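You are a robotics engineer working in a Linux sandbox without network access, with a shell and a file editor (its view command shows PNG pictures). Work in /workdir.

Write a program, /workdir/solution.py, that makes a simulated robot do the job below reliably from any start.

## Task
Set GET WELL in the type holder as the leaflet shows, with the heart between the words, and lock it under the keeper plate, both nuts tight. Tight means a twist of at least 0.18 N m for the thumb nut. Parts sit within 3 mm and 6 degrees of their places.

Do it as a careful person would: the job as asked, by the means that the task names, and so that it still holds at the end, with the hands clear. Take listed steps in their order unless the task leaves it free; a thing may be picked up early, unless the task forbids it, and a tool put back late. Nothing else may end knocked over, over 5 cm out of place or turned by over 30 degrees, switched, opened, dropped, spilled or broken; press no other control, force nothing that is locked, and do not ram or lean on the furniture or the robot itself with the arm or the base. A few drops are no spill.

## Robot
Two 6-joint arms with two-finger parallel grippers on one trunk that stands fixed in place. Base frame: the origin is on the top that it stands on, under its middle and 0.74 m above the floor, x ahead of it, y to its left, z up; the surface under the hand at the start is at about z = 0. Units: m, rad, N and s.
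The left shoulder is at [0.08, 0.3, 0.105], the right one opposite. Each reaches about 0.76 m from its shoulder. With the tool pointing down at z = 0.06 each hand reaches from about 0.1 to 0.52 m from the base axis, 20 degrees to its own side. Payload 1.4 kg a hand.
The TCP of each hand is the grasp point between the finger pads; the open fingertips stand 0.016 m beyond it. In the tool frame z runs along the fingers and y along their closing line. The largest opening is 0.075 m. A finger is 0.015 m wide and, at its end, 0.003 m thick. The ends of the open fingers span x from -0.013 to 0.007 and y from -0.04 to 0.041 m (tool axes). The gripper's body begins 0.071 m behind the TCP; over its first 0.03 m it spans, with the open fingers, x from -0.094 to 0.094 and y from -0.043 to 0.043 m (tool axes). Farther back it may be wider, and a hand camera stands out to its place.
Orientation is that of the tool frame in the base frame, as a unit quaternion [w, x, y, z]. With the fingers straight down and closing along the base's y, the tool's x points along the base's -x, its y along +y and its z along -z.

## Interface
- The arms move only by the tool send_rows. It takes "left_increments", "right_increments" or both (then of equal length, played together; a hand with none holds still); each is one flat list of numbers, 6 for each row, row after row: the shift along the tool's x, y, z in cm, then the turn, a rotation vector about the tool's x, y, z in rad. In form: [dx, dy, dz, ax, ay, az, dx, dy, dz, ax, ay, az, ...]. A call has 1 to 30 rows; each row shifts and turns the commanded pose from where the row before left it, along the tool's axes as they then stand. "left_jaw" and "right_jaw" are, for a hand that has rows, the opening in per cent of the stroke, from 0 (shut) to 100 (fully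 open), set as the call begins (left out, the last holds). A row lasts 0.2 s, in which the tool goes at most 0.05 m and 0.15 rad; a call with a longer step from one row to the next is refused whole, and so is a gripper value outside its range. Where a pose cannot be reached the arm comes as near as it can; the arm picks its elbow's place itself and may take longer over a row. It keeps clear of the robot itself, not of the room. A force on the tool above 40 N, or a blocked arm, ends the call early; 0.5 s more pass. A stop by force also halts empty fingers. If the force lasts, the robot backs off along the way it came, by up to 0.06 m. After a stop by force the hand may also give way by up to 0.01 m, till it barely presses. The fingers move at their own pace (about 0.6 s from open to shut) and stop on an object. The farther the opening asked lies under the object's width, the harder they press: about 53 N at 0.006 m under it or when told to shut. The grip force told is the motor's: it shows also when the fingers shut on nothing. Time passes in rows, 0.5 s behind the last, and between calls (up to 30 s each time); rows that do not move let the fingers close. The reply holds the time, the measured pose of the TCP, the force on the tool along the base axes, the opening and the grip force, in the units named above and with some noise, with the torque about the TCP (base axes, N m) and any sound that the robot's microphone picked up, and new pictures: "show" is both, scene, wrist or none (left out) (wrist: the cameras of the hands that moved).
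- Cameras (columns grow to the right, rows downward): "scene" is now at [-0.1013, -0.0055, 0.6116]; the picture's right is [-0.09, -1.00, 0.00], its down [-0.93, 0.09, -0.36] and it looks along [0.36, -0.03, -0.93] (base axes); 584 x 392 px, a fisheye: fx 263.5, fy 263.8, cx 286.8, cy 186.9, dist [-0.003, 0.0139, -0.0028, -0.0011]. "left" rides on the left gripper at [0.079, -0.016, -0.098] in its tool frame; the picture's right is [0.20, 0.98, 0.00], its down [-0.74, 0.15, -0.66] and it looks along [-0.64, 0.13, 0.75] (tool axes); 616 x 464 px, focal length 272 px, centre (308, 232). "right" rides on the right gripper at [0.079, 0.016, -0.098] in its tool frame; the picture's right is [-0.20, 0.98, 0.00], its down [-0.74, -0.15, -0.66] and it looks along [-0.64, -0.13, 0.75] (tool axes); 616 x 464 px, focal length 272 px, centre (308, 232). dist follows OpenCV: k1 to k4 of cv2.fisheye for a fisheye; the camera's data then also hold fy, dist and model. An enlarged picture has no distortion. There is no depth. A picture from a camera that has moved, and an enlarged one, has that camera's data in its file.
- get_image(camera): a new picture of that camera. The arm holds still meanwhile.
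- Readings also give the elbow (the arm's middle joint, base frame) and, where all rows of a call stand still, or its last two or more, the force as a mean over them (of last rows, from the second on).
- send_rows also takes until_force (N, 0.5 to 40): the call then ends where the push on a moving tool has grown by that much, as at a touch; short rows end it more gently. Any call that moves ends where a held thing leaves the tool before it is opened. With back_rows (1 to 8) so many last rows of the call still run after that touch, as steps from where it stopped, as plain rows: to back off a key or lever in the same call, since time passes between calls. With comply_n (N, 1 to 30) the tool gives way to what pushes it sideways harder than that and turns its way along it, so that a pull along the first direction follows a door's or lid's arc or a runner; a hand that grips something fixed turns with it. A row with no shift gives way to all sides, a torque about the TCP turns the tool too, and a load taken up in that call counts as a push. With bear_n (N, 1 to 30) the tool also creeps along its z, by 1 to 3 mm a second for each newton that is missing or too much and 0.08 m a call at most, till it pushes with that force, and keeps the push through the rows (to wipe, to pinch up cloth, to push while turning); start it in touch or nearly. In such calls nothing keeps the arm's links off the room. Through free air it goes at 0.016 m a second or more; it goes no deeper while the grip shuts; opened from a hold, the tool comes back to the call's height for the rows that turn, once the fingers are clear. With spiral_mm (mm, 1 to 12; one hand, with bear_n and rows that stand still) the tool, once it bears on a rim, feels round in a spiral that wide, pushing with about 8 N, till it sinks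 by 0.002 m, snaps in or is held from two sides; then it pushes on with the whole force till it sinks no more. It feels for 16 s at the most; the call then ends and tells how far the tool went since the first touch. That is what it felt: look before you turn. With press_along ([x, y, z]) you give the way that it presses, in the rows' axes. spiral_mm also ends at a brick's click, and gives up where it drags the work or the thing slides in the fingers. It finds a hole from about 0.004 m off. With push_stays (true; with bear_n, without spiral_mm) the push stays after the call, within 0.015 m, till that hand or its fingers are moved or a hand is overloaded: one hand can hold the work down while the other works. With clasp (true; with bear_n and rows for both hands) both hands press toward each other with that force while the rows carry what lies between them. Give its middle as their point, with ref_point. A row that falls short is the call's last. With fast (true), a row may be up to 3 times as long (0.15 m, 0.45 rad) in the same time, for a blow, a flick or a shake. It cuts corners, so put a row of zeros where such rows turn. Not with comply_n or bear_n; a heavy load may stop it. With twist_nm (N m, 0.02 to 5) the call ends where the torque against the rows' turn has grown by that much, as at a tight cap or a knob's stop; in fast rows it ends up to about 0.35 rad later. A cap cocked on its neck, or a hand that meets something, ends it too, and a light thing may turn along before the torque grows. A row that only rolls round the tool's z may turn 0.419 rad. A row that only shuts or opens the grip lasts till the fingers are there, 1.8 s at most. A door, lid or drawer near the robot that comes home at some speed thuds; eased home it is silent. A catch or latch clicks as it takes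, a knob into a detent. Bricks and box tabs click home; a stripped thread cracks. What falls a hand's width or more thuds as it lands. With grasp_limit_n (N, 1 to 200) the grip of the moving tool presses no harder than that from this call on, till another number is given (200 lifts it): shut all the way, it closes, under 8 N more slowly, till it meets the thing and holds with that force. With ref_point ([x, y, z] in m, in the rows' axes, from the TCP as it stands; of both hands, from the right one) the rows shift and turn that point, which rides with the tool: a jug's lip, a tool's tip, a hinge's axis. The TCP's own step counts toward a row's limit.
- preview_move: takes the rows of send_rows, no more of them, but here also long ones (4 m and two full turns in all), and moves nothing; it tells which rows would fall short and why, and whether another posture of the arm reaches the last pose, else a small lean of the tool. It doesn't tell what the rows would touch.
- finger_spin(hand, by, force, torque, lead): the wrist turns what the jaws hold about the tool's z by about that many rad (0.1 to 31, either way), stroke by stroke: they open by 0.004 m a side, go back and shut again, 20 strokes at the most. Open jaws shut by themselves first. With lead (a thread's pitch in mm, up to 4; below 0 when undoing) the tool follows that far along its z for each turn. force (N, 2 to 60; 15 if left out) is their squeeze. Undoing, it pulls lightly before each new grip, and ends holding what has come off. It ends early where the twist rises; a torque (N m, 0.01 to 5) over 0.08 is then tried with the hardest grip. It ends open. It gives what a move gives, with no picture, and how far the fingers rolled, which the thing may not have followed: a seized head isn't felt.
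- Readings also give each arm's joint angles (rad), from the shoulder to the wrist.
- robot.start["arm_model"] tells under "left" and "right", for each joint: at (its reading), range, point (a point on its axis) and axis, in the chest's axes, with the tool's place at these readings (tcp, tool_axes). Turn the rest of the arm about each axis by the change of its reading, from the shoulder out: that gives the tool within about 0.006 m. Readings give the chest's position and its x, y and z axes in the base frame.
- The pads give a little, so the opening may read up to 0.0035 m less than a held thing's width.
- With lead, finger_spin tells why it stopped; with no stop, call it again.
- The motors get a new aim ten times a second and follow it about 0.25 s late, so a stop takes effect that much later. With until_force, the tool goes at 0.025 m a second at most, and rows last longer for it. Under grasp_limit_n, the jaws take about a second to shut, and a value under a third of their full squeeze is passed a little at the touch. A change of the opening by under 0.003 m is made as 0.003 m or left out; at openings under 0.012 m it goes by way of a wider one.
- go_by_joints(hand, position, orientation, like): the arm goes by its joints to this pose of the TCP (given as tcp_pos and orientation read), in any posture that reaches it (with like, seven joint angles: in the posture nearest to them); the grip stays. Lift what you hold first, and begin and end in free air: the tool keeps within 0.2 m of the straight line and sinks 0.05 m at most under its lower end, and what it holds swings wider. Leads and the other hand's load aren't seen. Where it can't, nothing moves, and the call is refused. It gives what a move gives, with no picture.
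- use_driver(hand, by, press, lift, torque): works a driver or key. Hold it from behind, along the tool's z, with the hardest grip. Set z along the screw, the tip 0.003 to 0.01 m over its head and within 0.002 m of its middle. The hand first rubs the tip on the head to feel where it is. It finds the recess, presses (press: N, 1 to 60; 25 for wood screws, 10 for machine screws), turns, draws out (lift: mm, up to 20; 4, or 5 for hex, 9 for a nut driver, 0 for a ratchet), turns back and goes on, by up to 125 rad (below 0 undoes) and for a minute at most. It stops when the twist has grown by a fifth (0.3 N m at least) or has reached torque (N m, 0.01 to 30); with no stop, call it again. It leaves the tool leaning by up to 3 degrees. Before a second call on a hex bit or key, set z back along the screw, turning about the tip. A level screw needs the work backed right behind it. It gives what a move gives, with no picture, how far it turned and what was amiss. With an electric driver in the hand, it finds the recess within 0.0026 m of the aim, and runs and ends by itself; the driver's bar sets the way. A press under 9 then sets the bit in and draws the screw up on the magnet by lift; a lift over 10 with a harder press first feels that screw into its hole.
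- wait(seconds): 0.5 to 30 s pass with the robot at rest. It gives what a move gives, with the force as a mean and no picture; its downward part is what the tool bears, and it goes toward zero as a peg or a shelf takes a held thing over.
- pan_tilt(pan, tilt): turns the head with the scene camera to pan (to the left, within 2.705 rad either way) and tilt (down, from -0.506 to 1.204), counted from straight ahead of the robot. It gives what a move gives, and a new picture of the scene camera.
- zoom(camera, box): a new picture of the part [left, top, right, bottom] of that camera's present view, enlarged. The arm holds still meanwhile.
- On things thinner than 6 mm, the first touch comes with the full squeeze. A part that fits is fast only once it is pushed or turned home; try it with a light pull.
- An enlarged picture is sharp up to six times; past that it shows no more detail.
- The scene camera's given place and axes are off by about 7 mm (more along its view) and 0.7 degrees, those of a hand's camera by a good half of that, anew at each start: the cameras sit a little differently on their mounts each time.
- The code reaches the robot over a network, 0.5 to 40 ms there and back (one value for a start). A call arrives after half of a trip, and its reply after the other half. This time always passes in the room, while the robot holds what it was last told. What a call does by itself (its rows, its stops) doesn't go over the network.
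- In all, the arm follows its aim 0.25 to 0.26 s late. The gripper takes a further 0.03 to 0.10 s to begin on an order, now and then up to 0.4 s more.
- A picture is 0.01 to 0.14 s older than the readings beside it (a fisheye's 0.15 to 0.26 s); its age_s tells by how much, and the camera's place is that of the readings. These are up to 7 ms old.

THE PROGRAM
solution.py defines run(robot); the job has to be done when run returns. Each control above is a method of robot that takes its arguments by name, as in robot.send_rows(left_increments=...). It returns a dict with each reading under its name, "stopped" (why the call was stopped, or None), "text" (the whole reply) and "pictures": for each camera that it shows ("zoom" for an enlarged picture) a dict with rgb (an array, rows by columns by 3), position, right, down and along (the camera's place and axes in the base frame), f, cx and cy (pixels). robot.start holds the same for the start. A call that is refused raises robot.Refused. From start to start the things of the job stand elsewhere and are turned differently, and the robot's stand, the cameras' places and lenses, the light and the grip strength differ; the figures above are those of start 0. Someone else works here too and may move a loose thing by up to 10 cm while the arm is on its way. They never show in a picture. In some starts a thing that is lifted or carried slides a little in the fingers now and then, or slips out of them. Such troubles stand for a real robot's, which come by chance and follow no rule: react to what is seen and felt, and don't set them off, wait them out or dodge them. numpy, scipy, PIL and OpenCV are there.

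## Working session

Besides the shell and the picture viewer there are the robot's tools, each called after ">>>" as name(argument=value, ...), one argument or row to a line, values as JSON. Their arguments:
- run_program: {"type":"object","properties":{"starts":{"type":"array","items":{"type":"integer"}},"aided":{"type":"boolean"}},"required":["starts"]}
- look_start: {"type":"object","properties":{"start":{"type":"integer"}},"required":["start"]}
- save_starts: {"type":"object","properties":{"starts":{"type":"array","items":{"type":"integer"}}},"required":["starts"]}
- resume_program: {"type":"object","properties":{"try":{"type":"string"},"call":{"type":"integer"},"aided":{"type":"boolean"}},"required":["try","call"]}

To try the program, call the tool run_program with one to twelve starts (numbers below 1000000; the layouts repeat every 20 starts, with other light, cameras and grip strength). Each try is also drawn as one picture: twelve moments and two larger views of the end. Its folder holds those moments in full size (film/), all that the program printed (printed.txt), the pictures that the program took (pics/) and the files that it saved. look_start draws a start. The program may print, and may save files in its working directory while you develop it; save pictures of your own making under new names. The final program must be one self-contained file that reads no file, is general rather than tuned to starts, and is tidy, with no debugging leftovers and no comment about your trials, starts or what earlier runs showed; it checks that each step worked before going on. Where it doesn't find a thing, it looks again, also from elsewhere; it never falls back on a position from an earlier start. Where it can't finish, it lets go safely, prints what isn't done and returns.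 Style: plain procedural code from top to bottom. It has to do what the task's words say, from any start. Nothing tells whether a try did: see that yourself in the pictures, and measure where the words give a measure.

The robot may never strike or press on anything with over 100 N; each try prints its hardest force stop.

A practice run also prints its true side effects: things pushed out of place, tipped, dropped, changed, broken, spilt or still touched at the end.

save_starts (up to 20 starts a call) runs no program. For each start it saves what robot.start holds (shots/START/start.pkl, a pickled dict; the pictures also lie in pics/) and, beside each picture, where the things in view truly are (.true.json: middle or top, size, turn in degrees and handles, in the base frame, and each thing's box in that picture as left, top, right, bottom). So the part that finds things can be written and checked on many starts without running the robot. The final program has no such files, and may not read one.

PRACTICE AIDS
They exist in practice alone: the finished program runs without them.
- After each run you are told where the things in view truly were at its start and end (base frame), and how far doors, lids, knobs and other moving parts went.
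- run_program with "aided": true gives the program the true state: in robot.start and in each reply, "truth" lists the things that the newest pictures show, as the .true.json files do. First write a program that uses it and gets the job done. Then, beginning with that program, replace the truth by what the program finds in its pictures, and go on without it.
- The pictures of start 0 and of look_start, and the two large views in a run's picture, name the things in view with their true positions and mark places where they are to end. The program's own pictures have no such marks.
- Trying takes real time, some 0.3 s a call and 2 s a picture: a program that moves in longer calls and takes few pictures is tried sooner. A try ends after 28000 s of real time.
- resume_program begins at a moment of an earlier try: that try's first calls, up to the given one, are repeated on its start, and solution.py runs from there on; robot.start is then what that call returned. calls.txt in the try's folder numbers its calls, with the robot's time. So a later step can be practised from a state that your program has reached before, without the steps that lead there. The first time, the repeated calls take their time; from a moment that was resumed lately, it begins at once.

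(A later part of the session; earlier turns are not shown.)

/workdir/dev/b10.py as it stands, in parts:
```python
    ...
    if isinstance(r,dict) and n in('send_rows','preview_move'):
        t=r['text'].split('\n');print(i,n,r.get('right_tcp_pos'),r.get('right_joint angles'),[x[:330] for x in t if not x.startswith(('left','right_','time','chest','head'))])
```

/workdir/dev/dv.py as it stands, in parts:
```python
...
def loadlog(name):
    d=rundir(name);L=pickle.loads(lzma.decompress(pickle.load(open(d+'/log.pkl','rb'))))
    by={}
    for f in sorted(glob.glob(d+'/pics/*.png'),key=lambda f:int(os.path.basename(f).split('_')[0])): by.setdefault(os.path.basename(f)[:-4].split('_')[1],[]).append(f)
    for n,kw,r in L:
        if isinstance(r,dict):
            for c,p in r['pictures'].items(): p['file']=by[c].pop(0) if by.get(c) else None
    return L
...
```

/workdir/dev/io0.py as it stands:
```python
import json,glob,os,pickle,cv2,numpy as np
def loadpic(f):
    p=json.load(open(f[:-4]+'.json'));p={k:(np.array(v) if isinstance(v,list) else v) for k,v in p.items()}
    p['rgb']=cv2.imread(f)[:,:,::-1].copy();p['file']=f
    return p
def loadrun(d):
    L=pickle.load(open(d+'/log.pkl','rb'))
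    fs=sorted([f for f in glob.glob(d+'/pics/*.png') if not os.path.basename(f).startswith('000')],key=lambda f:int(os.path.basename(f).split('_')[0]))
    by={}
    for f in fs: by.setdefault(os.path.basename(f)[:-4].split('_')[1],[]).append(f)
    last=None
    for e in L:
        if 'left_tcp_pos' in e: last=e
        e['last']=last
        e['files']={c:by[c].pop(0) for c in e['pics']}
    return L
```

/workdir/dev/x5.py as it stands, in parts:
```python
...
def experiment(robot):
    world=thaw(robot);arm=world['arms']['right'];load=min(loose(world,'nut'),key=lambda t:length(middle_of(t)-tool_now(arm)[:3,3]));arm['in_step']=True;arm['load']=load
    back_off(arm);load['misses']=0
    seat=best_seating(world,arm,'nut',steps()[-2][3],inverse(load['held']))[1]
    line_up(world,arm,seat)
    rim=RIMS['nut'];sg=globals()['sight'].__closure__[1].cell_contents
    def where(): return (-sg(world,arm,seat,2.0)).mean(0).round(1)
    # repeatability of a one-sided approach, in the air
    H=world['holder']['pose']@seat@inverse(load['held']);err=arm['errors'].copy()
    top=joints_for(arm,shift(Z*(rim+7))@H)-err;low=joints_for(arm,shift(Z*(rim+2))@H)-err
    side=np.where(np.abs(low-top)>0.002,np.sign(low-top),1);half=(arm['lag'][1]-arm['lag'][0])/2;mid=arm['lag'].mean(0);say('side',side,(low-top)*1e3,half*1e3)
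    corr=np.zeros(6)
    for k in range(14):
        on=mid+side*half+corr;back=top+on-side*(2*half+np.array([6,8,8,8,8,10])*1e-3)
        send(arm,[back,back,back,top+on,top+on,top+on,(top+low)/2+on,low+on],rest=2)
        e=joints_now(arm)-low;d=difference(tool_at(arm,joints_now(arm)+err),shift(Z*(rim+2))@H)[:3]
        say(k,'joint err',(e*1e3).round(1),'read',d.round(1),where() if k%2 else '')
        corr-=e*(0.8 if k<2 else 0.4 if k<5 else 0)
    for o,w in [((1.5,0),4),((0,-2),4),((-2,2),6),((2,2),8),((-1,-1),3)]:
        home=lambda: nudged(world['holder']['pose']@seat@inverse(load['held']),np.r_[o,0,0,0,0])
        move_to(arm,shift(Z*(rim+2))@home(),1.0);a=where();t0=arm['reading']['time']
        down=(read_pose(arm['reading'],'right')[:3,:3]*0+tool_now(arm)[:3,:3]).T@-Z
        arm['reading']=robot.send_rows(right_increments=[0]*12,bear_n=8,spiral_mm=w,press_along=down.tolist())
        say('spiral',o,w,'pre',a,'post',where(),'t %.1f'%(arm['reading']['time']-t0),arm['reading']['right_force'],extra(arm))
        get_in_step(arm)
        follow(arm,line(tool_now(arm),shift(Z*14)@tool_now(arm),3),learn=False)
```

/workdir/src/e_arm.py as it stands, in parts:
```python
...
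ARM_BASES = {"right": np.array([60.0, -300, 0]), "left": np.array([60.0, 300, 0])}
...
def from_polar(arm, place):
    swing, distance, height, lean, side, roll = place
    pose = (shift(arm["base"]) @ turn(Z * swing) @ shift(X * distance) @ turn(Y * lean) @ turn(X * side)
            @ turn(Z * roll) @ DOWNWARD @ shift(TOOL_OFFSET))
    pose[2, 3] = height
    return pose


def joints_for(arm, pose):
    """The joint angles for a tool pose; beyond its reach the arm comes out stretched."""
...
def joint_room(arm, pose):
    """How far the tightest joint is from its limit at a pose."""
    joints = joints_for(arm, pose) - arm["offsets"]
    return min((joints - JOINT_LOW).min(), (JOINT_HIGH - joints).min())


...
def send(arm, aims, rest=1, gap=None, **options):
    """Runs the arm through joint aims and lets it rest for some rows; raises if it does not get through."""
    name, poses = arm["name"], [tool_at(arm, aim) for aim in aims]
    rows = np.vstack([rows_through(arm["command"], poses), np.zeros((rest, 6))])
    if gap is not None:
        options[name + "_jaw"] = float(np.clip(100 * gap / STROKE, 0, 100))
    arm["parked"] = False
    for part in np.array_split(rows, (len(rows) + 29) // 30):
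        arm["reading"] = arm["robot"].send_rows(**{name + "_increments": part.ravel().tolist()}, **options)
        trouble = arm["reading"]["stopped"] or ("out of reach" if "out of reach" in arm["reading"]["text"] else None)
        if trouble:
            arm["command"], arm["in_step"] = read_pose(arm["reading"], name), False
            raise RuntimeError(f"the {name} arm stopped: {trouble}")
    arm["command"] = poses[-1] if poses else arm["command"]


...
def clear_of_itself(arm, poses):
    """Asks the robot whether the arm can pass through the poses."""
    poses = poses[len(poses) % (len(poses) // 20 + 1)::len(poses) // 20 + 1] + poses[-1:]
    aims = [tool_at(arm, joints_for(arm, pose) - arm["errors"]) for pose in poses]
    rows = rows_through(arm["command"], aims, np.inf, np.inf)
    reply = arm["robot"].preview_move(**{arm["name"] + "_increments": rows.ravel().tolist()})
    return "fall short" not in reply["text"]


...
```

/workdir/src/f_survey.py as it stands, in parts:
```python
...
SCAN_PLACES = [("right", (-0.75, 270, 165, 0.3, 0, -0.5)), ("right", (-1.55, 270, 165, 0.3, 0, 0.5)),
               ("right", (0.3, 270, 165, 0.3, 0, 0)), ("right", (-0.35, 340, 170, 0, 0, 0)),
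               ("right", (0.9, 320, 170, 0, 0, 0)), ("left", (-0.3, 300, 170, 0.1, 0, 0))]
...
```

```bash
cd /workdir; grep -v '^$' runs/020_start30/printed.txt | cut -c1-260 | grep -v ' sight ' | head -62 | tail -36; cd dev; python - <<'E'
from dv import *
for run in ('020_start28','020_start30','020_start26'):
    L=loadlog(run);k=0
    for i,(n,kw,r) in enumerate(L):
        if isinstance(r,dict) and n=='send_rows' and 'out of reach' in r['text']:
            k+=1
            if k<3:
                print(run,i,len(kw.get('right_increments',[]))//6,r['text'][:420].replace('\n',' | '));print(r['right_joint angles'],r['right_tcp_pos'])
                for j in range(i-4,i):
                    print('   ',j,L[j][0],L[j][2]['text'][:200].replace('\n',' | ') if L[j][0]=='preview_move' else L[j][2].get('right_joint angles'))
E
```

```text
[187] survey holder 0.00/0.00 [ 232 -173   23]! | plate 0.00/0.00 [ 367 -138   18] | L 0.93/2.15 [ 344 -477   15] | nut 0.00/1.77 [ 347 -407   17]! | C 0.96/2.19 [ 270 -345   18] | F 0.98/2.16 [257  62  20] | W 0.97/2.12 [ 469 -128   16] | L 0.98/2.22 [304 191
[187] shift [-11.2   20.42  -0.  ]
Trying the heart in pocket 4 again, as the right arm stopped: out of reach.
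[190] freed None
[202] survey holder 0.00/0.00 [ 232 -173   23]! | plate 0.00/0.00 [ 367 -138   18] | L 0.93/2.15 [ 344 -477   15] | nut 0.00/1.77 [ 347 -407   17]! | C 0.96/2.19 [ 270 -345   18] | F 0.98/2.17 [257  62  20] | W 0.97/2.13 [ 469 -128   16] | L 0.98/2.22 [304 191
[202] shift [-11.2   20.42  -0.  ]
Trying the heart in pocket 4 again, as the right arm stopped: out of reach.
[205] freed None
[217] survey holder 0.00/0.00 [ 232 -173   23]! | plate 0.00/0.00 [ 367 -138   18] | L 0.93/2.15 [ 344 -477   15] | nut 0.00/1.77 [ 347 -407   17]! | C 0.96/2.19 [ 270 -345   18] | F 0.98/2.17 [257  62  20] | W 0.97/2.13 [ 469 -128   16] | L 0.98/2.22 [304 191
[217] shift [-11.2   20.42  -0.  ]
Trying the heart in pocket 4 again, as the right arm stopped: out of reach.
[220] freed None
[232] survey holder 0.00/0.00 [ 232 -173   23]! | plate 0.00/0.00 [ 367 -138   18] | L 0.93/2.15 [ 344 -477   15] | nut 0.00/1.77 [ 347 -407   17]! | C 0.96/2.19 [ 270 -345   18] | F 0.98/2.17 [257  62  20] | W 0.97/2.13 [ 470 -129   16] | L 0.97/2.22 [304 191
[232] shift [-11.2   20.42  -0.  ]
Trying the heart in pocket 4 again, as the right arm stopped: out of reach.
[235] freed None
[247] survey holder 0.00/0.00 [ 232 -173   23]! | plate 0.00/0.00 [ 367 -138   18] | L 0.93/2.15 [ 344 -477   15] | nut 0.00/1.77 [ 347 -407   17]! | C 0.96/2.19 [ 270 -345   18] | F 0.98/2.17 [257  62  20] | W 0.97/2.14 [ 470 -128   15] | L 0.97/2.22 [304 191
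[247] shift [-11.2   20.42  -0.  ]
Trying the heart in pocket 4 again, as the right arm stopped: out of reach.
[250] freed None
[262] survey holder 0.00/0.00 [ 232 -173   23]! | plate 0.00/0.00 [ 367 -138   18] | L 0.93/2.15 [ 344 -477   15] | nut 0.00/1.77 [ 347 -407   17]! | C 0.96/2.19 [ 270 -345   18] | F 0.98/2.17 [257  62  20] | W 0.97/2.14 [ 470 -128   15] | L 0.97/2.22 [304 191
[262] shift [-11.2   20.42  -0.  ]
Trying the heart in pocket 4 again, as the right arm stopped: out of reach.
[265] freed None
[277] survey holder 0.00/0.00 [ 232 -173   23]! | plate 0.00/0.00 [ 367 -138   18] | L 0.93/2.15 [ 344 -477   15] | nut 0.00/1.77 [ 347 -407   17]! | C 0.96/2.19 [ 270 -345   18] | F 0.98/2.17 [257  62  20] | W 0.97/2.14 [ 470 -128   15] | L 0.97/2.22 [304 192
[277] shift [-11.2   20.42  -0.  ]
Trying the heart in pocket 4 again, as the right arm stopped: out of reach.
[280] freed None
[292] survey holder 0.00/0.00 [ 232 -173   23]! | plate 0.00/0.00 [ 367 -138   18] | L 0.93/2.15 [ 344 -477   15] | nut 0.00/1.77 [ 347 -407   17]! | C 0.96/2.20 [ 270 -345   18] | F 0.98/2.17 [257  62  20] | W 0.97/2.14 [ 470 -128   15] | L 0.97/2.22 [304 192
[292] shift [-11.2   20.42  -0.  ]
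Trying the heart in pocket 4 again, as the right arm stopped: out of reach.
[295] freed None
[307] survey holder 0.00/0.00 [ 232 -173   23]! | plate 0.00/0.00 [ 367 -138   18] | L 0.93/2.15 [ 344 -477   15] | nut 0.00/1.77 [ 347 -407   17]! | C 0.96/2.20 [ 270 -345   18] | F 0.98/2.17 [257  62  20] | W 0.97/2.14 [ 470 -128   15] | L 0.97/2.22 [304 192
[307] shift [-11.2   20.42  -0.  ]
Trying the heart in pocket 4 again, as the right arm stopped: out of reach.
[310] freed None
020_start28 383 13 time: 464.7 | left_tcp_pos: [0.1384, 0.4865, 0.1587] | left_orientation: [-0.004, -0.603, 0.797, -0.012] | left_force: [0.1, -1.3, -1.0] | left_ft_torque: [0.04, 0.02, -0.02] | left_finger_gap: 0.075 | left_gripper_force: 0.0 | left_joint angles: [-1.206, -0.075, 0.0, 1.768, 1.468, 1.555, 0.091] | left_elbow: [0.0601, 0.3001, 0.3681] | right_tcp_pos: [0.2418, -0.4259, 0.1614] | right_orientation: [-0.035, 0.583, 0.811, 0.037] | right_forc
[-0.749, 0.021, 0.0, 1.682, 1.517, 1.506, 0.496] [0.2418, -0.4259, 0.1614]
    379 zoom None
    380 zoom None
    381 zoom None
    382 zoom None
020_start28 398 13 time: 479.1 | left_tcp_pos: [0.1386, 0.4874, 0.1594] | left_orientation: [-0.003, -0.605, 0.796, -0.011] | left_force: [-0.4, -0.6, -0.6] | left_ft_torque: [0.0, 0.0, -0.05] | left_finger_gap: 0.075 | left_gripper_force: 0.1 | left_joint angles: [-1.208, -0.073, 0.0, 1.763, 1.47, 1.555, 0.091] | left_elbow: [0.0599, 0.301, 0.3679] | right_tcp_pos: [0.2427, -0.4301, 0.164] | right_orientation: [-0.021, 0.58, 0.814, 0.035] | right_force: [-
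[-0.757, 0.012, 0.0, 1.674, 1.508, 1.508, 0.48] [0.2427, -0.4301, 0.164]
    394 zoom None
    395 zoom None
    396 zoom None
    397 zoom None
020_start30 188 13 time: 246.4 | left_tcp_pos: [0.1254, 0.484, 0.1627] | left_orientation: [-0.03, -0.541, 0.841, -0.014] | left_force: [0.2, 0.1, -0.8] | left_ft_torque: [-0.02, 0.0, 0.03] | left_finger_gap: 0.075 | left_gripper_force: 0.1 | left_joint angles: [-1.204, -0.058, 0.0, 1.747, 1.52, 1.583, -0.061] | left_elbow: [0.0619, 0.3041, 0.369] | right_tcp_pos: [0.2341, -0.4408, 0.1622] | right_orientation: [-0.031, 0.584, 0.811, -0.007] | right_force: [
[-0.757, 0.024, 0.0, 1.663, 1.513, 1.592, 0.492] [0.2341, -0.4408, 0.1622]
    184 zoom None
    185 zoom None
    186 zoom None
    187 zoom None
020_start30 203 13 time: 262.1 | left_tcp_pos: [0.1254, 0.484, 0.1626] | left_orientation: [-0.03, -0.541, 0.841, -0.014] | left_force: [0.1, -0.6, -0.4] | left_ft_torque: [-0.03, 0.0, 0.0] | left_finger_gap: 0.075 | left_gripper_force: 0.0 | left_joint angles: [-1.204, -0.058, 0.0, 1.747, 1.52, 1.583, -0.061] | left_elbow: [0.0619, 0.3041, 0.369] | right_tcp_pos: [0.237, -0.4424, 0.164] | right_orientation: [-0.024, 0.584, 0.812, -0.008] | right_force: [-1
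[-0.752, 0.023, 0.0, 1.653, 1.51, 1.593, 0.496] [0.237, -0.4424, 0.164]
    199 zoom None
    200 zoom None
    201 zoom None
    202 zoom None
020_start26 765 4 time: 1095.2 | left_tcp_pos: [0.1317, 0.4782, 0.1629] | left_orientation: [-0.03, -0.574, 0.818, -0.027] | left_force: [0.9, 0.0, 0.5] | left_mean force: [-0.09, -0.32, 0.14] | left_ft_torque: [0.02, -0.01, 0.0] | left_finger_gap: 0.075 | left_gripper_force: 0.1 | left_joint angles: [-1.204, -0.059, 0.0, 1.749, 1.531, 1.559, 0.019] | left_elbow: [0.062, 0.3039, 0.3691] | right_tcp_pos: [0.3175, -0.2997, 0.056] | right_orientation: [0.001,
[0.154, -0.03, 0.0, 2.129, 1.072, 1.545, -1.737] [0.3175, -0.2997, 0.056]
    761 send_rows [0.152, -0.044, 0.0, 2.142, 1.07, 1.548, -1.777]
    762 send_rows [0.152, -0.044, 0.0, 2.142, 1.065, 1.548, -1.778]
    763 send_rows [0.152, -0.038, 0.0, 2.136, 1.07, 1.548, -1.77]
    764 send_rows [0.152, -0.03, 0.0, 2.128, 1.07, 1.546, -1.737]
```

```bash
cd /workdir; grep -v '^$' runs/020_start30/printed.txt | cut -c1-330 | grep -v ' sight ' | head -26;  cd dev; python - <<'E'
from dv import *
L=loadlog('020_start26')
print(L[765][2]['text'][-500:]);print(np.array(L[765][1]['right_increments']).reshape(-1,6), L[765][1].keys())
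for j in range(757,770): print(j,L[j][0],L[j][2].get('right_joint angles'),L[j][2].get('right_finger_gap'),L[j][2].get('right_ft_torque'))
L=loadlog('020_start30')
print(L[188][2]['text'][-500:])
arm={'base':ARM_BASES['right'],'offsets':np.zeros(6)}
for n,p in SCAN_PLACES:
    arm['base']=ARM_BASES[n];print(p,joints_for(arm,from_polar(arm,p)),joint_room(arm,from_polar(arm,p)))
E
```

```text
[18] calibrated left [  0.    -6.41   0.62 -57.07  -3.92  57.91] [ 77.95 -12.87 -97.33] grid (-19.7 -29.7 0.0 yaw 1.3 tilt 0.0) 7
[35] calibrated right [ 0.   -6.79 12.4  10.04 25.82 -3.05] [  81.86   20.34 -105.35] grid (6.9 26.6 0.0 yaw 1.9 tilt 0.0) 7
[50] holder (231.0 -173.8 22.9 yaw -81.3 tilt 0.1) 2
[50] survey holder 0.00/0.00 [ 231 -174   23]! | plate 0.00/0.00 [ 367 -138   18] | E 0.97/2.14 [ 282 -435   15] | L 0.93/2.15 [ 344 -477   15] | nut 0.00/1.76 [ 349 -416   18] | C 0.96/2.19 [ 270 -345   18] | G 0.94/2.21 [159 114  18] | block/t179 0.00/1.37 [114 150  16] | F 0.98/2.16 [257  62  20] | W 0.97/2.12 [ 469 -128   16
[50] shift [-11.2   20.42  -0.  ]
[51] grip block:G (159.1 114.3 6.3 yaw -8.8 tilt 0.6) right w 18 set lean 1 play 7.0 calls 1
[56]   about G 0.93/2.28 [159 111  18]! | T/t31 0.92/2.08 [116 148  16]!
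[56]  found True block:G (158.5 110.8 5.8 yaw -8.7 tilt 0.3) s 0.87 m 2.28 0.93
[71]  picked 15 gap 17.0 held off [ 0.3  0.  -0.7] [ 0.2 -0.4 -0.3] True b0.85 b0.87 b0.87
[85]  sits True block:G [ 0.2  0.  -0.1 -0.1 -0.1 -0.2] h0.79 h0.84 b0.83
[86] grip block:E (282.0 -434.7 3.3 yaw -83.7 tilt 0.5) right w 18 set lean 12 play 7.0 calls 1
[91]   about holder 0.00/0.00 [ 231 -173   23]! | E 0.96/2.27 [ 281 -424   18]! | nut 0.00/1.77 [ 347 -407   17]!
[91]  found True block:E (280.5 -424.1 6.2 yaw -83.7 tilt 0.2) s 0.87 m 2.27 0.96
[101]  picked 10 gap 17.0 held off [-0.4 -0.1  0.3] [-0.3 -0.2 -0.2] True b0.87 b0.86 b0.90
[115]  sits True block:E [-0.5  0.5  1.5 -0.3 -0.6 -0.2] h0.79 h0.59 b0.78
[116] grip block:T (121.9 149.7 6.0 yaw -70.1 tilt 31.8) right w 16 relay lean 20 play 7.0 calls 1
[119]   about holder 0.00/0.00 [ 231 -176   21]! | T/t31 0.96/2.06 [115 148  17]!
[119]  found True block:T (121.0 149.9 6.5 yaw -70.4 tilt 31.5) s 0.83 m 2.06 0.96
[129]  picked 10 gap 15.5 held off [-0.2 -0.   0.3] [ 0.1 -0.3 -0.4] True b0.83 b0.80 b0.81
[130]  spot (183.0 -13.0 5.1 yaw -120.4 tilt 0.3)
[137]  laid 8
[138] grip block:T (183.0 -13.0 5.1 yaw -120.3 tilt 0.3) right w 18 set lean 0 play 7.0 calls 1
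[141]   about T 0.96/2.24 [184 -13  18]!T
[141]  found True block:T (184.2 -13.3 6.3 yaw -119.9 tilt 0.1) s 0.83 m 2.24 0.96
[160]  picked 19 gap 17.3 held off [-0.3  0.1  0.2] [0.9 0.  0.1] True b0.64 b0.83 b0.91
[174]  sits True block:T [ 0.5 -0.1 -0.2  0.3  0.  -0.4] h0.81 h0.86 b0.83
]
right_finger_gap: 0.0425
right_gripper_force: 0.0
right_joint angles: [0.154, -0.03, 0.0, 2.129, 1.072, 1.545, -1.737]
right_elbow: [0.0717, -0.2981, 0.369]
right hand out of reach, approached as far as the arm can: row 1 (row 1: the arm can't take that pose from this posture; short by 0.0 m and 0.052 rad)
right joints allow a turn about the tool's z of: [4.014, -0.175]
chest position: [-0.0, 0.0, 0.105]
chest axes: [[1.0, 0.0, 0.0], [0.0, 1.0, 0.0], [0.0, 0.0, 1.0]]
head pan, tilt: [0.0, 1.1]
[[0. 0. 0. 0. 0. 0.]
 [0. 0. 0. 0. 0. 0.]
 [0. 0. 0. 0. 0. 0.]
 [0. 0. 0. 0. 0. 0.]] dict_keys(['right_increments', 'right_jaw'])
757 send_rows [0.892, 0.077, 0.0, 1.824, 1.251, 1.534, -1.627] 0.0418 [0.0, 0.0, 0.05]
758 send_rows [0.15, -0.086, 0.0, 1.984, 1.251, 1.546, -1.784] 0.0418 [0.01, -0.02, -0.05]
759 get_image None None None
760 zoom None None None
761 send_rows [0.152, -0.044, 0.0, 2.142, 1.07, 1.548, -1.777] 0.0418 [0.0, 0.03, 0.03]
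762 send_rows [0.152, -0.044, 0.0, 2.142, 1.065, 1.548, -1.778] 0.0264 [-0.19, 0.0, 0.11]
763 send_rows [0.152, -0.038, 0.0, 2.136, 1.07, 1.548, -1.77] 0.0264 [0.07, -0.37, 0.37]
764 send_rows [0.152, -0.03, 0.0, 2.128, 1.07, 1.546, -1.737] 0.0264 [0.03, -0.64, 0.41]
765 send_rows [0.154, -0.03, 0.0, 2.129, 1.072, 1.545, -1.737] 0.0425 [0.02, -0.04, -0.01]
766 send_rows [0.152, -0.03, 0.0, 2.129, 1.072, 1.545, -1.737] 0.0524 [0.03, -0.01, 0.0]
767 send_rows [0.15, -0.031, 0.0, 1.927, 1.262, 1.545, -1.738] 0.0524 [-0.03, -0.03, 0.0]
768 go_by_joints [0.152, -0.031, 0.0, 1.927, 1.267, 1.545, -1.738] 0.0524 [0.02, 0.05, -0.02]
769 send_rows [0.152, -0.065, 0.0, 1.981, 1.248, 1.545, -1.777] 0.0425 [-0.01, -0.01, -0.04]
ight_finger_gap: 0.075
right_gripper_force: 0.1
right_joint angles: [-0.757, 0.024, 0.0, 1.663, 1.513, 1.592, 0.492]
right_elbow: [0.0791, -0.3182, 0.3691]
right hand out of reach, approached as far as the arm can: row 9 (row 9: joint 4 at its end (1 is at the shoulder); short by 0.004 m and 0.035 rad)
right joints allow a turn about the tool's z of: [0.698, -1.92]
chest position: [-0.0001, 0.0001, 0.1049]
chest axes: [[1.0, 0.0, 0.0], [0.0, 1.0, 0.0], [0.0, 0.0, 1.0]]
head pan, tilt: [0.0, 1.1]
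(-0.75, 270, 165, 0.3, 0, -0.5) [-0.75   0.076  1.676  1.689 -0.    -0.5  ] -0.2194297953741604
(-1.55, 270, 165, 0.3, 0, 0.5) [-1.55   0.076  1.676  1.689  0.     0.5  ] -0.2194297953741604
(0.3, 270, 165, 0.3, 0, 0) [ 0.3    0.076  1.683  1.683 -0.    -0.   ] -0.2130825455688683
(-0.35, 340, 170, 0, 0, 0) [-0.35   0.28   1.325  1.536 -0.    -0.   ] -0.06630469513555748
(0.9, 320, 170, 0, 0, 0) [ 0.9    0.199  1.428  1.516 -0.    -0.   ] -0.04556710475421122
(-0.3, 300, 170, 0.1, 0, 0) [-0.3    0.145  1.514  1.583 -0.     0.   ] -0.11332948161314405
```

```bash
cd /workdir; grep -v '^$' runs/020_start28/printed.txt | cut -c1-250 | grep -v ' sight ' | awk -F'[][]' '$2>=280 && $2<383'; cat dev/b2.py
```

```text
[292]  picked 13 gap 17.1 held off [0.2 0.1 0.4] [ 0.4  0.3 -0.1] True b0.85 b0.84 b0.89
[306]  sits True block:heart [ 0.2 -0.2 -0.2 -0.2 -0.1 -0.1] h0.79 h0.85 b0.84
[307] grip block:W (516.0 -350.2 3.5 yaw -148.3 tilt 0.9) right w 18 set lean 13 play 7.0 calls 1
[310]   about holder 0.00/0.00 [ 321 -183   23]! | W 0.92/2.26 [ 507 -349   19]!
[310]  found True block:W (507.5 -349.2 6.6 yaw -148.2 tilt 0.2) s 0.86 m 2.26 0.92
[319]    move_to off 5 5.3/1.0 elbow 1.22
[327]  picked 17 gap 17.1 held off [ 0.9  0.  -0.4] [-0.4 -0.1  0.3] True b0.84 b0.72 b0.90
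[353]  sits True block:W [0.2 0.3 1.4 0.1 0.5 0.2] h0.82 h0.32 b0.66
[360]   about holder 0.00/0.00 [ 320 -183   23]! | block/t90 0.00/1.83 [176 147   9]!
[360]  found True block:None (186.1 140.6 8.9 yaw -70.7 tilt 90.3) s 0.82 m 1.83 0.00
[364]   about block/t90 0.00/1.74 [175 146   9]!
[364]  found True block:None (185.9 140.1 9.1 yaw -4.2 tilt 90.2) s 0.75 m 1.74 0.00
[369]   about block/t89 0.00/1.78 [176 147   9]!
[369]  found True block:None (186.3 140.7 8.7 yaw -135.9 tilt 90.0) s 0.80 m 1.78 0.00
[369]  studied block:None 16
[382] survey holder 0.00/0.00 [ 320 -183   23]! | plate 0.00/0.00 [ 436 -136   18] | L 0.97/2.11 [ 177 -347   19] | block/t89 0.00/1.78 [176 147   9]! | C 0.97/2.21 [ 330 -340   19] | nut 0.00/1.59 [ 402 -409   18]! | L 0.99/2.18 [334  20  22] | F 0.
[382] shift [19.74  0.72  0.  ]
from dv import *
import sys
L=loadlog(sys.argv[1]);ims=[]
for i in map(int,sys.argv[2:]):
    while not (isinstance(L[i][2],dict) and L[i][2]['pictures']): i-=1
    p=pic(L,i);im=(255*(p['rgb'][:,:,::-1]/255.)**0.75).astype('u1');im=cv2.resize(im,(480,362),interpolation=cv2.INTER_AREA);cv2.putText(im,str(i),(5,22),0,0.8,(0,0,255),2);ims.append(im)
while len(ims)%3: ims.append(0*ims[0])
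cv2.imwrite('/tmp/a.png',np.vstack([np.hstack(ims[k:k+3]) for k in range(0,len(ims),3)]))
```

```bash
cd /workdir; grep -v '^$' runs/020_start22/printed.txt | cut -c1-210 | grep -v ' sight ' | grep -v '  about' | sed -n '4,175p'
```

```text
[56] survey holder 0.00/0.00 [313 -63  24]! | plate 0.00/0.00 [425 -77  18] | heart 0.98/2.23 [ 303 -432   19] | E 0.96/2.04 [ 160 -287   14] | L 0.97/2.16 [ 276 -372   18] | E 0.96/2.21 [216 177  20] | G 0.94/
[56] shift [1.17 6.68 0.  ]
[57] grip block:G (163.2 118.3 4.8 yaw -104.7 tilt 0.3) right w 18 set lean 12 play 7.0 calls 1
[62]  found True block:G (164.7 117.4 0.4 yaw -104.6 tilt 0.4) s 0.87 m 2.25 0.91
[72]    move_to off 5 3.0/1.0 elbow 1.36
[81]  picked 19 gap 17.3 held off [-0.9  0.  -0.9] [ 0.2 -0.6 -0.1] True b0.87 b0.88 b0.86
[98]  sits True block:G [-0.7  0.1  0.2  0.1 -0.1 -0.2] h0.83 h0.73 b0.91
[99] grip block:E (215.5 175.2 6.7 yaw -61.4 tilt 0.2) right w 18 relay lean 24 play 7.0 calls 1
[102]  found False block:E (215.5 175.2 6.7 yaw -61.4 tilt 0.2) s 0.88 m 2.24 0.89
[111]  found False block:E (215.5 175.2 6.7 yaw -61.4 tilt 0.2) s 0.88 m 2.24 0.89
[115]  found False block:E (215.5 175.2 6.7 yaw -61.4 tilt 0.2) s 0.88 m 2.24 0.89
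[120]  found False block:E (215.5 175.2 6.7 yaw -61.4 tilt 0.2) s 0.88 m 2.24 0.89
[120]  studied block:E 15
[124] grip block:E (160.0 -287.3 2.2 yaw 28.6 tilt 0.2) right w 16 relay lean 24 play 7.0 calls 4
[128]  found True block:E (164.0 -287.9 0.2 yaw 29.9 tilt 0.0) s 0.90 m 2.31 0.96
[138]  picked 10 gap 15.5 held off [0.  0.  0.6] [ 0.1 -0.1 -0.2] True b0.87 b0.85 b0.86
[139]  spot (263.0 -253.0 5.0 yaw -150.2 tilt 0.1)
[150]  laid 12
[151] grip block:E (263.1 -252.9 5.1 yaw -150.0 tilt 0.5) right w 18 set lean 1 play 7.0 calls 1
[155]  found True block:E (263.4 -252.9 6.1 yaw -149.7 tilt 0.1) s 0.86 m 2.26 0.95
[168]  picked 13 gap 17.3 held off [-0.3  0.   0. ] [ 0.1 -0.2  0. ] True b0.83 b0.87 b0.91
[185]  sits True block:E [ 0.   0.1 -0.3  0.1 -0.2  0. ] h0.81 h0.84 b0.89
[186] grip block:T (287.1 287.9 6.0 yaw 158.9 tilt 0.1) right w 16 relay lean 42 play 7.0 calls 1
[189]  found True block:T (285.2 293.5 14.7 yaw 158.8 tilt 1.3) s 0.77 m 1.76 0.91
[203]  picked 14 gap 15.1 held off [ 1.3 -0.  -1.1] [ 0.1 -9.5 -0.1] True b0.79 b0.78 b0.79
[204]  spot (261.6 96.6 8.1 yaw 150.0 tilt 13.5)
Trying the T in pocket 3 again, as something lies on the spot that seemed free.
[207] freed None
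[208]  spot (388.6 -238.4 8.1 yaw 120.0 tilt 13.5)
[215]  laid 8
[216] grip block:T (391.1 -236.9 5.1 yaw 120.1 tilt 0.5) right w 18 set lean 0 play 7.0 calls 1
[219]  found True block:T (390.1 -236.9 6.2 yaw 119.6 tilt 0.1) s 0.89 m 2.31 0.96
[229]    move_to off 5 2.2/1.0 elbow 1.76
[235]  picked 16 gap 17.3 held off [ 0.4 -0.  -0.3] [-0.  0. -0.] True b0.88 b0.88 b0.92
[254]  sits True block:T [ 0.2 -0.3 -0.3  0.1 -0.2 -0.1] h0.84 h0.88 b0.87
[255] grip block:heart (302.8 -432.0 6.6 yaw -85.5 tilt 0.3) right w 16 relay lean 0 play 7.0 calls 1
[259]  found True block:heart (304.2 -430.4 5.9 yaw -85.4 tilt 0.0) s 0.90 m 2.32 0.98
[271]  picked 12 gap 15.1 held off [ 1.  -0.   0.1] [-0.2  0.1 -0.3] True b0.84 b0.82 b0.88
[272]  spot (343.0 -365.0 5.1 yaw -90.3 tilt 0.2)
[279]  laid 8
[280] grip block:heart (343.0 -365.0 5.1 yaw -90.3 tilt 0.2) right w 18 set lean 0 play 7.0 calls 1
[284]  found True block:heart (344.4 -365.3 6.1 yaw -90.3 tilt 0.2) s 0.86 m 2.29 0.97
[293]    move_to off 5 2.5/1.0 elbow 2.06
[298]  picked 14 gap 17.3 held off [-0.5 -0.1  1.4] [-0.7  0.1 -0.1] True b0.89 b0.91 b0.91
[312]  sits True block:heart [ 0.3  0.1 -0.5  0.1 -0.2  0.1] h0.83 h0.87 b0.89
[313] grip block:W (526.3 4.4 5.1 yaw 19.0 tilt 0.2) right w 18 relay lean 30 play 7.0 calls 1
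[316]  found True block:W (522.2 5.4 6.2 yaw 20.2 tilt 0.0) s 0.88 m 2.26 0.90
[323]    move_to off 5 2.8/1.5 elbow 1.04
[329]    move_to off 5 2.4/1.0 elbow 1.01
[335]    move_to off 5 2.5/1.0 elbow 1.02
[338]  picked 22 gap 16.9 held off [ 0.4  0.2 -0.8] [ 1.4 -0.4 -0.7] True b0.59 b0.43 b0.77
[339]  spot (262.7 -221.1 5.4 yaw 90.1 tilt 1.6)
[348]  laid 10
[349] grip block:W (262.8 -221.0 5.2 yaw 89.7 tilt 0.7) right w 18 set lean 1 play 7.0 calls 1
[353]  found True block:W (264.6 -220.3 5.9 yaw 89.6 tilt 0.1) s 0.90 m 2.29 0.92
[363]  picked 10 gap 17.3 held off [ 1.3 -0.   0.4] [-0.2 -0.1 -0.2] True b0.89 b0.90 b0.93
[378]  sits True block:W [ 0.1 -0.2 -0.3  0.1 -0.1  0.2] h0.84 h0.90 b0.89
[391] survey holder 0.00/0.00 [313 -63  23]! | plate 0.00/0.00 [425 -77  18] | L 0.96/2.31 [ 277 -371   18]! | nut 0.00/1.79 [ 397 -347   18]! | C 0.80/1.85 [ 325 -277   14]! | F 0.98/2.12 [324 123  18] | L 0.9
[391] shift [1.17 6.68 0.  ]
[392] grip block:E (238.7 97.8 7.5 yaw -74.0 tilt 0.1) right w 18 set lean 12 play 7.0 calls 1
[398]  found True block:E (238.5 96.4 6.2 yaw -73.9 tilt 0.2) s 0.89 m 2.23 0.90
[417]  picked 19 gap 17.3 held off [-1.5 -0.   0.2] [ 0.2 -0.4 -0.3] True b0.89 b0.89 b0.91
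[431]  sits True block:E [ 0.6 -0.1  0.7  0.3  0.4  0.3] h0.85 h0.75 b0.87
[432] grip block:L (277.2 -370.6 6.1 yaw -104.7 tilt 0.0) right w 18 set lean 0 play 7.0 calls 1
[435]  found True block:L (277.3 -370.7 6.0 yaw -104.7 tilt 0.1) s 0.86 m 2.28 0.95
[445]  picked 10 gap 17.3 held off [ 0.6  0.  -0.7] [0.  0.  0.1] True b0.88 b0.89 b0.92
Trying the L in pocket 7 again, as the right arm stopped: stopped in row 8 (right hand): the held thing left the tool; the commanded pose is now the measured one.
[448] freed (324.4 -286.4 61.7 yaw -96.8 tilt 0.6)
[453] grip block:None (309.7 -333.4 12.4 yaw -81.9 tilt 89.1) right w 26 relay lean 35 play 7.0 calls 1
[456]  found True block:None (309.3 -332.8 14.9 yaw -89.9 tilt 89.9) s 0.77 m 1.77 0.00
[469]  picked 13 gap 24.8 held off [ 0.6 -0.  -1.2] [ 0.1  7.3 -0.2] True b0.76 b0.52 b0.76
[470]  spot (342.1 -366.6 6.3 yaw 59.9 tilt 8.7)
[478]  laid 9
[481] grip block:L (382.8 263.2 5.9 yaw 165.8 tilt 0.1) left w 18 relay lean 6 play 7.0 calls 3
[485]  found True block:L (379.5 258.4 5.8 yaw 165.5 tilt 0.1) s 0.87 m 2.29 0.95
[500]  picked 15 gap 17.3 held off [ 0.5 -0.   0.7] [0.2 0.1 0.2] True b0.84 b0.89 b0.93
[501]  spot (247.0 163.0 5.0 yaw -119.8 tilt 0.2)
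[509]  laid 9
[511] grip block:L (247.0 163.0 5.0 yaw -119.8 tilt 0.1) right w 18 set lean 12 play 7.0 calls 2
[515]  found True block:L (250.4 166.0 6.2 yaw -119.8 tilt 0.2) s 0.91 m 2.31 0.93
[516] grip block:L (250.4 166.0 6.2 yaw -119.8 tilt 0.2) right w 18 relay lean 18 play 7.0 calls 1
[519]  found True block:L (250.3 165.6 6.6 yaw -119.9 tilt 0.3) s 0.89 m 2.30 0.93
[526]    move_to off 5 3.4/1.5 elbow 0.95
[536]  picked 17 gap 17.3 held off [ 0.5 -0.1  0.1] [-0.2 -0.   0. ] True b0.79 b0.66 b0.79
[537]  spot (247.0 -141.0 5.0 yaw 180.0 tilt 0.2)
[546]  laid 10
[547] grip block:L (247.0 -141.0 5.1 yaw 179.9 tilt 0.2) right w 18 set lean 0 play 7.0 calls 1
[550]  found True block:L (248.5 -141.4 5.8 yaw 179.8 tilt 0.1) s 0.87 m 2.28 0.96
[560]  picked 10 gap 17.3 held off [-1.2  0.   0.8] [ 0.3 -0.  -0. ] True b0.83 b0.85 b0.91
[574]  sits True block:L [ 0.3 -0.1 -0.4  0.  -0.2 -0.1] h0.83 h0.88 b0.85
[578]  found True block:L (340.9 -369.9 6.3 yaw 60.1 tilt 0.0) s 0.85 m 2.27 0.97
[578]  studied block:L 4
[579] grip block:L (340.9 -369.9 6.3 yaw 60.1 tilt 0.0) right w 18 set lean 0 play 7.0 calls 1
[582]  found True block:L (341.1 -369.8 6.0 yaw 60.0 tilt 0.1) s 0.87 m 2.28 0.96
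[595]  picked 13 gap 17.3 held off [-1.2 -0.   0.6] [-0.2 -0.2  0. ] True b0.89 b0.89 b0.90
[618]  sits True block:L [ 0.7  0.1  0.9  0.6 -0.2  0.5] h0.86 h0.72 b0.85
[621]  sits True block:G [ 0.1  0.2 -0.2  0.1  0.5 -0.2] h0.85 h0.92 b0.92
[624]  sits True block:E [ 0.   0.2  0.1  0.2  0.5 -0. ] h0.86 h0.91 b0.91
[627]  sits True block:T [ 0.3 -0.1  0.1  0.3  0.4 -0.3] h0.88 h0.92 b0.88
[630]  sits True block:heart [ 0.4  0.2 -0.1  0.2  0.6 -0. ] h0.89 h0.93 b0.90
[633]  sits True block:W [ 0.2 -0.2  0.1  0.3  0.4  0. ] h0.89 h0.95 b0.86
[636]  sits True block:E [ 0.1 -0.3  0.1  0.1  0.4 -0.1] h0.90 h0.95 b0.89
[639]  sits True block:L [ 0.   0.   0.2  0.4  0.4 -0.3] h0.89 h0.95 b0.89
[642]  sits True block:L [ 0.4 -0.1  0.2  0.2  0.4  0.5] h0.91 h0.93 b0.87
[645]  found True plate:None (427.0 -77.4 15.1 yaw 90.0 tilt 0.1) s 0.95 m 1.95 0.00
[645]  studied plate:None 3
[646] grip plate:None (427.0 -77.4 15.1 yaw -90.0 tilt 0.1) right w 40 set lean 0 play 7.0 calls 1
[649]  found True plate:None (427.4 -77.2 14.9 yaw -90.0 tilt 0.3) s 0.96 m 1.96 0.00
[663]  picked 14 gap 39.2 held off [ 0.1  0.1 -0.3] [-0.   0.1  0.2] True p0.93 p0.92 p0.90
[676]  sits True plate:None [-0.1  0.3 -0.  -0.6  0.1  0.2] h0.67 p0.94
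[679] grip nut:None (393.4 187.4 6.0 yaw 60.0 tilt 0.3) left w 28 set lean 0 play 7.0 calls 3
[683]  found True nut:None (393.4 187.2 5.8 yaw 60.0 tilt 0.1) s 0.68 m 1.68 0.00
[693]  picked 10 gap 26.6 held off [ 0.3 -0.2 -0. ] [-0.3  0.3 -0. ] True n0.80 n0.80 n0.80
[707]   turn False h 5.0 T [-0.24, 0.01, 0.0] gf 56.9 roll -1.73
[711]  sits True nut:None [ 0.8 -0.1  0.3  0.3  0.7  0. ] h0.82 h0.82 n0.76
[715]  sits True nut:None [-0.1  0.1 -0.2 -0.1 -0.2 -0. ] h0.85 h0.89 n0.79
[720]   turn False h 4.8 T [-0.09, 0.04, 0.03] gf 14.6 roll -1.73
[725]  sits True nut:None [ 0.   0.1 -0.1 -0.3 -0.1  0. ] h0.84 h0.77 n0.85
[730]   turn False h 4.6 T [-0.09, 0.01, 0.01] gf 13.3 roll -1.73
[735]  sits True nut:None [ 0.   0.2 -0.7 -0.3  0.1  0. ] h0.86 h0.76 n0.84
[739]   turn False h 4.0 T [-0.09, 0.08, 0.02] gf 13.7 roll -1.74
[744]  sits True nut:None [-0.   0.2 -0.6 -0.5  0.1  0. ] h0.83 h0.74 n0.83
[749]   turn False h 3.4 T [-0.06, 0.09, 0.05] gf 12.6 roll -1.74
[754]  sits True nut:None [-0.1  0.2 -0.7 -0.6  0.2  0. ] h0.85 h0.74 n0.85
[759]   turn False h 2.7 T [0.01, 0.08, 0.03] gf 10.3 roll -1.74
[764]  sits True nut:None [ 0.2  0.2 -0.3 -0.4  0.1  0. ] h0.84 h0.78 n0.85
[768]   turn False h 2.4 T [-0.12, -0.08, 0.05] gf 13.4 roll -1.73
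[773]  sits True nut:None [ 0.   0.2 -0.7 -0.5  0.2  0. ] h0.85 h0.78 n0.84
[777]   turn False h 1.7 T [-0.15, -0.07, 0.02] gf 13.8 roll -1.73
[782]  sits True nut:None [ 0.1  0.1 -0.5 -0.7  0.1  0. ] h0.85 h0.78 n0.85
[788]   turn False h 1.2 T [-0.16, -0.11, 0.06] gf 13.7 roll -1.73
[793]  sits True nut:None [ 0.2  0.2 -0.5 -0.5 -0.   0. ] h0.85 h0.77 n0.84
[798]   turn False h 0.7 T [-0.02, -0.02, 0.04] gf 12.8 roll -1.73
[803]  sits True nut:None [ 0.1  0.1 -0.7 -0.7  0.   0. ] h0.85 h0.80 n0.84
[809]   turn True h 0.0 T [0.0, 0.01, -0.08] gf 13.0 roll 0.42
[814]  sits True nut:None [ 0.   0.1 -0.2 -0.6  0.   0. ] h0.86 h0.81 n0.84
Trying the left nut again, as something is in the way of the left hand.
[819] freed None
[822]  sits True nut:None [-0.1  0.1 -0.4 -0.3 -0.   0. ] h0.85 h0.90 n0.82
[826]   turn False h -0.6 T [-0.03, 0.03, 0.15] gf 13.6 roll -1.72
[831]  sits True nut:None [-0.   0.1  0.4 -0.3  0.   0. ] h0.87 h0.78 n0.84
[836]   turn False h -0.2 T [-0.04, 0.0, 0.15] gf 12.7 roll -1.73
[841]  sits True nut:None [ 0.   0.1  0.  -0.3  0.1  0. ] h0.85 h0.77 n0.83
[846]   turn True h -0.2 T [-0.01, 0.01, 0.17] gf 13.6 roll -1.72
[851]  sits True nut:None [ 0.   0.1  0.  -0.4  0.2  0. ] h0.85 h0.77 n0.83
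[858]   tight True 4 h -0.2 [0.27, 0.31, 0.37, 0.39]
[863] grip nut:None (397.5 -347.1 5.6 yaw 90.0 tilt 0.1) right w 28 set lean 0 play 7.0 calls 3
[866]  found True nut:None (397.2 -347.7 5.5 yaw 90.0 tilt 0.1) s 0.75 m 1.78 0.00
[878]  picked 12 gap 26.6 held off [0.4 0.1 1.4] [ 0.2  0.1 -0. ] True n0.75 n0.79 n0.80
Trying the right nut again, as the right arm stopped: stopped in row 10 (right hand): the held thing left the tool; the commanded pose is now the measured one.
[881] freed (357.0 -286.0 69.3 yaw 144.4 tilt 0.7)
[886] grip nut:None (371.0 -297.4 11.5 yaw 134.0 tilt 50.6) right w 28 relay lean 6 play 7.0 calls 1
[889]  found True nut:None (370.9 -297.6 11.6 yaw 133.4 tilt 50.6) s 0.81 m 1.79 0.00
[903]  picked 14 gap 26.6 held off [0.3 0.  0.4] [0.1 1.1 0. ] True n0.81 n0.82 n0.84
[904]  spot (390.2 -286.5 7.1 yaw 59.9 tilt 8.1)
[911]  laid 8
[912] grip nut:None (391.0 -285.0 6.0 yaw 89.9 tilt 0.3) right w 28 set lean 0 play 7.0 calls 1
[915]  found True nut:None (391.4 -287.0 5.8 yaw 90.0 tilt 0.3) s 0.81 m 1.82 0.00
[930]  picked 15 gap 26.6 held off [ 1.  -0.1 -2.4] [-0.4  0.2 -0. ] True n0.79 n0.79 n0.79
Trying the right nut again, as the nut does not find its place.
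[981] freed None
[1000]   turn False h 5.0 T [-0.08, -0.06, 0.06] gf 56.9 roll -1.73
[1004]  sits True nut:None [-0.4  0.3  1.3 -0.3 -0.8 -0. ] h0.82 h0.66 n0.78
[1008]  sits True nut:None [-0.2  0.   0.   0.6 -0.1  0. ] h0.84 h0.89 n0.82
[1013]   turn False h 5.0 T [-0.03, -0.14, 0.03] gf 13.0 roll -1.72
[1018]  sits True nut:None [-0.2 -0.  -0.7  0.3 -0.3 -0. ] h0.86 h0.90 n0.83
[1022]   turn False h 4.4 T [-0.02, -0.06, 0.08] gf 14.2 roll -1.73
[1027]  sits True nut:None [-0.2 -0.1 -0.7  0.3 -0.3  0. ] h0.85 h0.91 n0.83
[1033]   turn False h 3.7 T [0.02, -0.13, 0.01] gf 14.5 roll -1.73
[1038]  sits True nut:None [-0.2 -0.  -0.6  0.4 -0.3 -0. ] h0.87 h0.91 n0.83
[1042]   turn False h 3.1 T [-0.01, -0.06, 0.04] gf 14.1 roll -1.73
[1047]  sits True nut:None [-0.2 -0.1 -0.7  0.2 -0.3  0. ] h0.85 h0.91 n0.80
```

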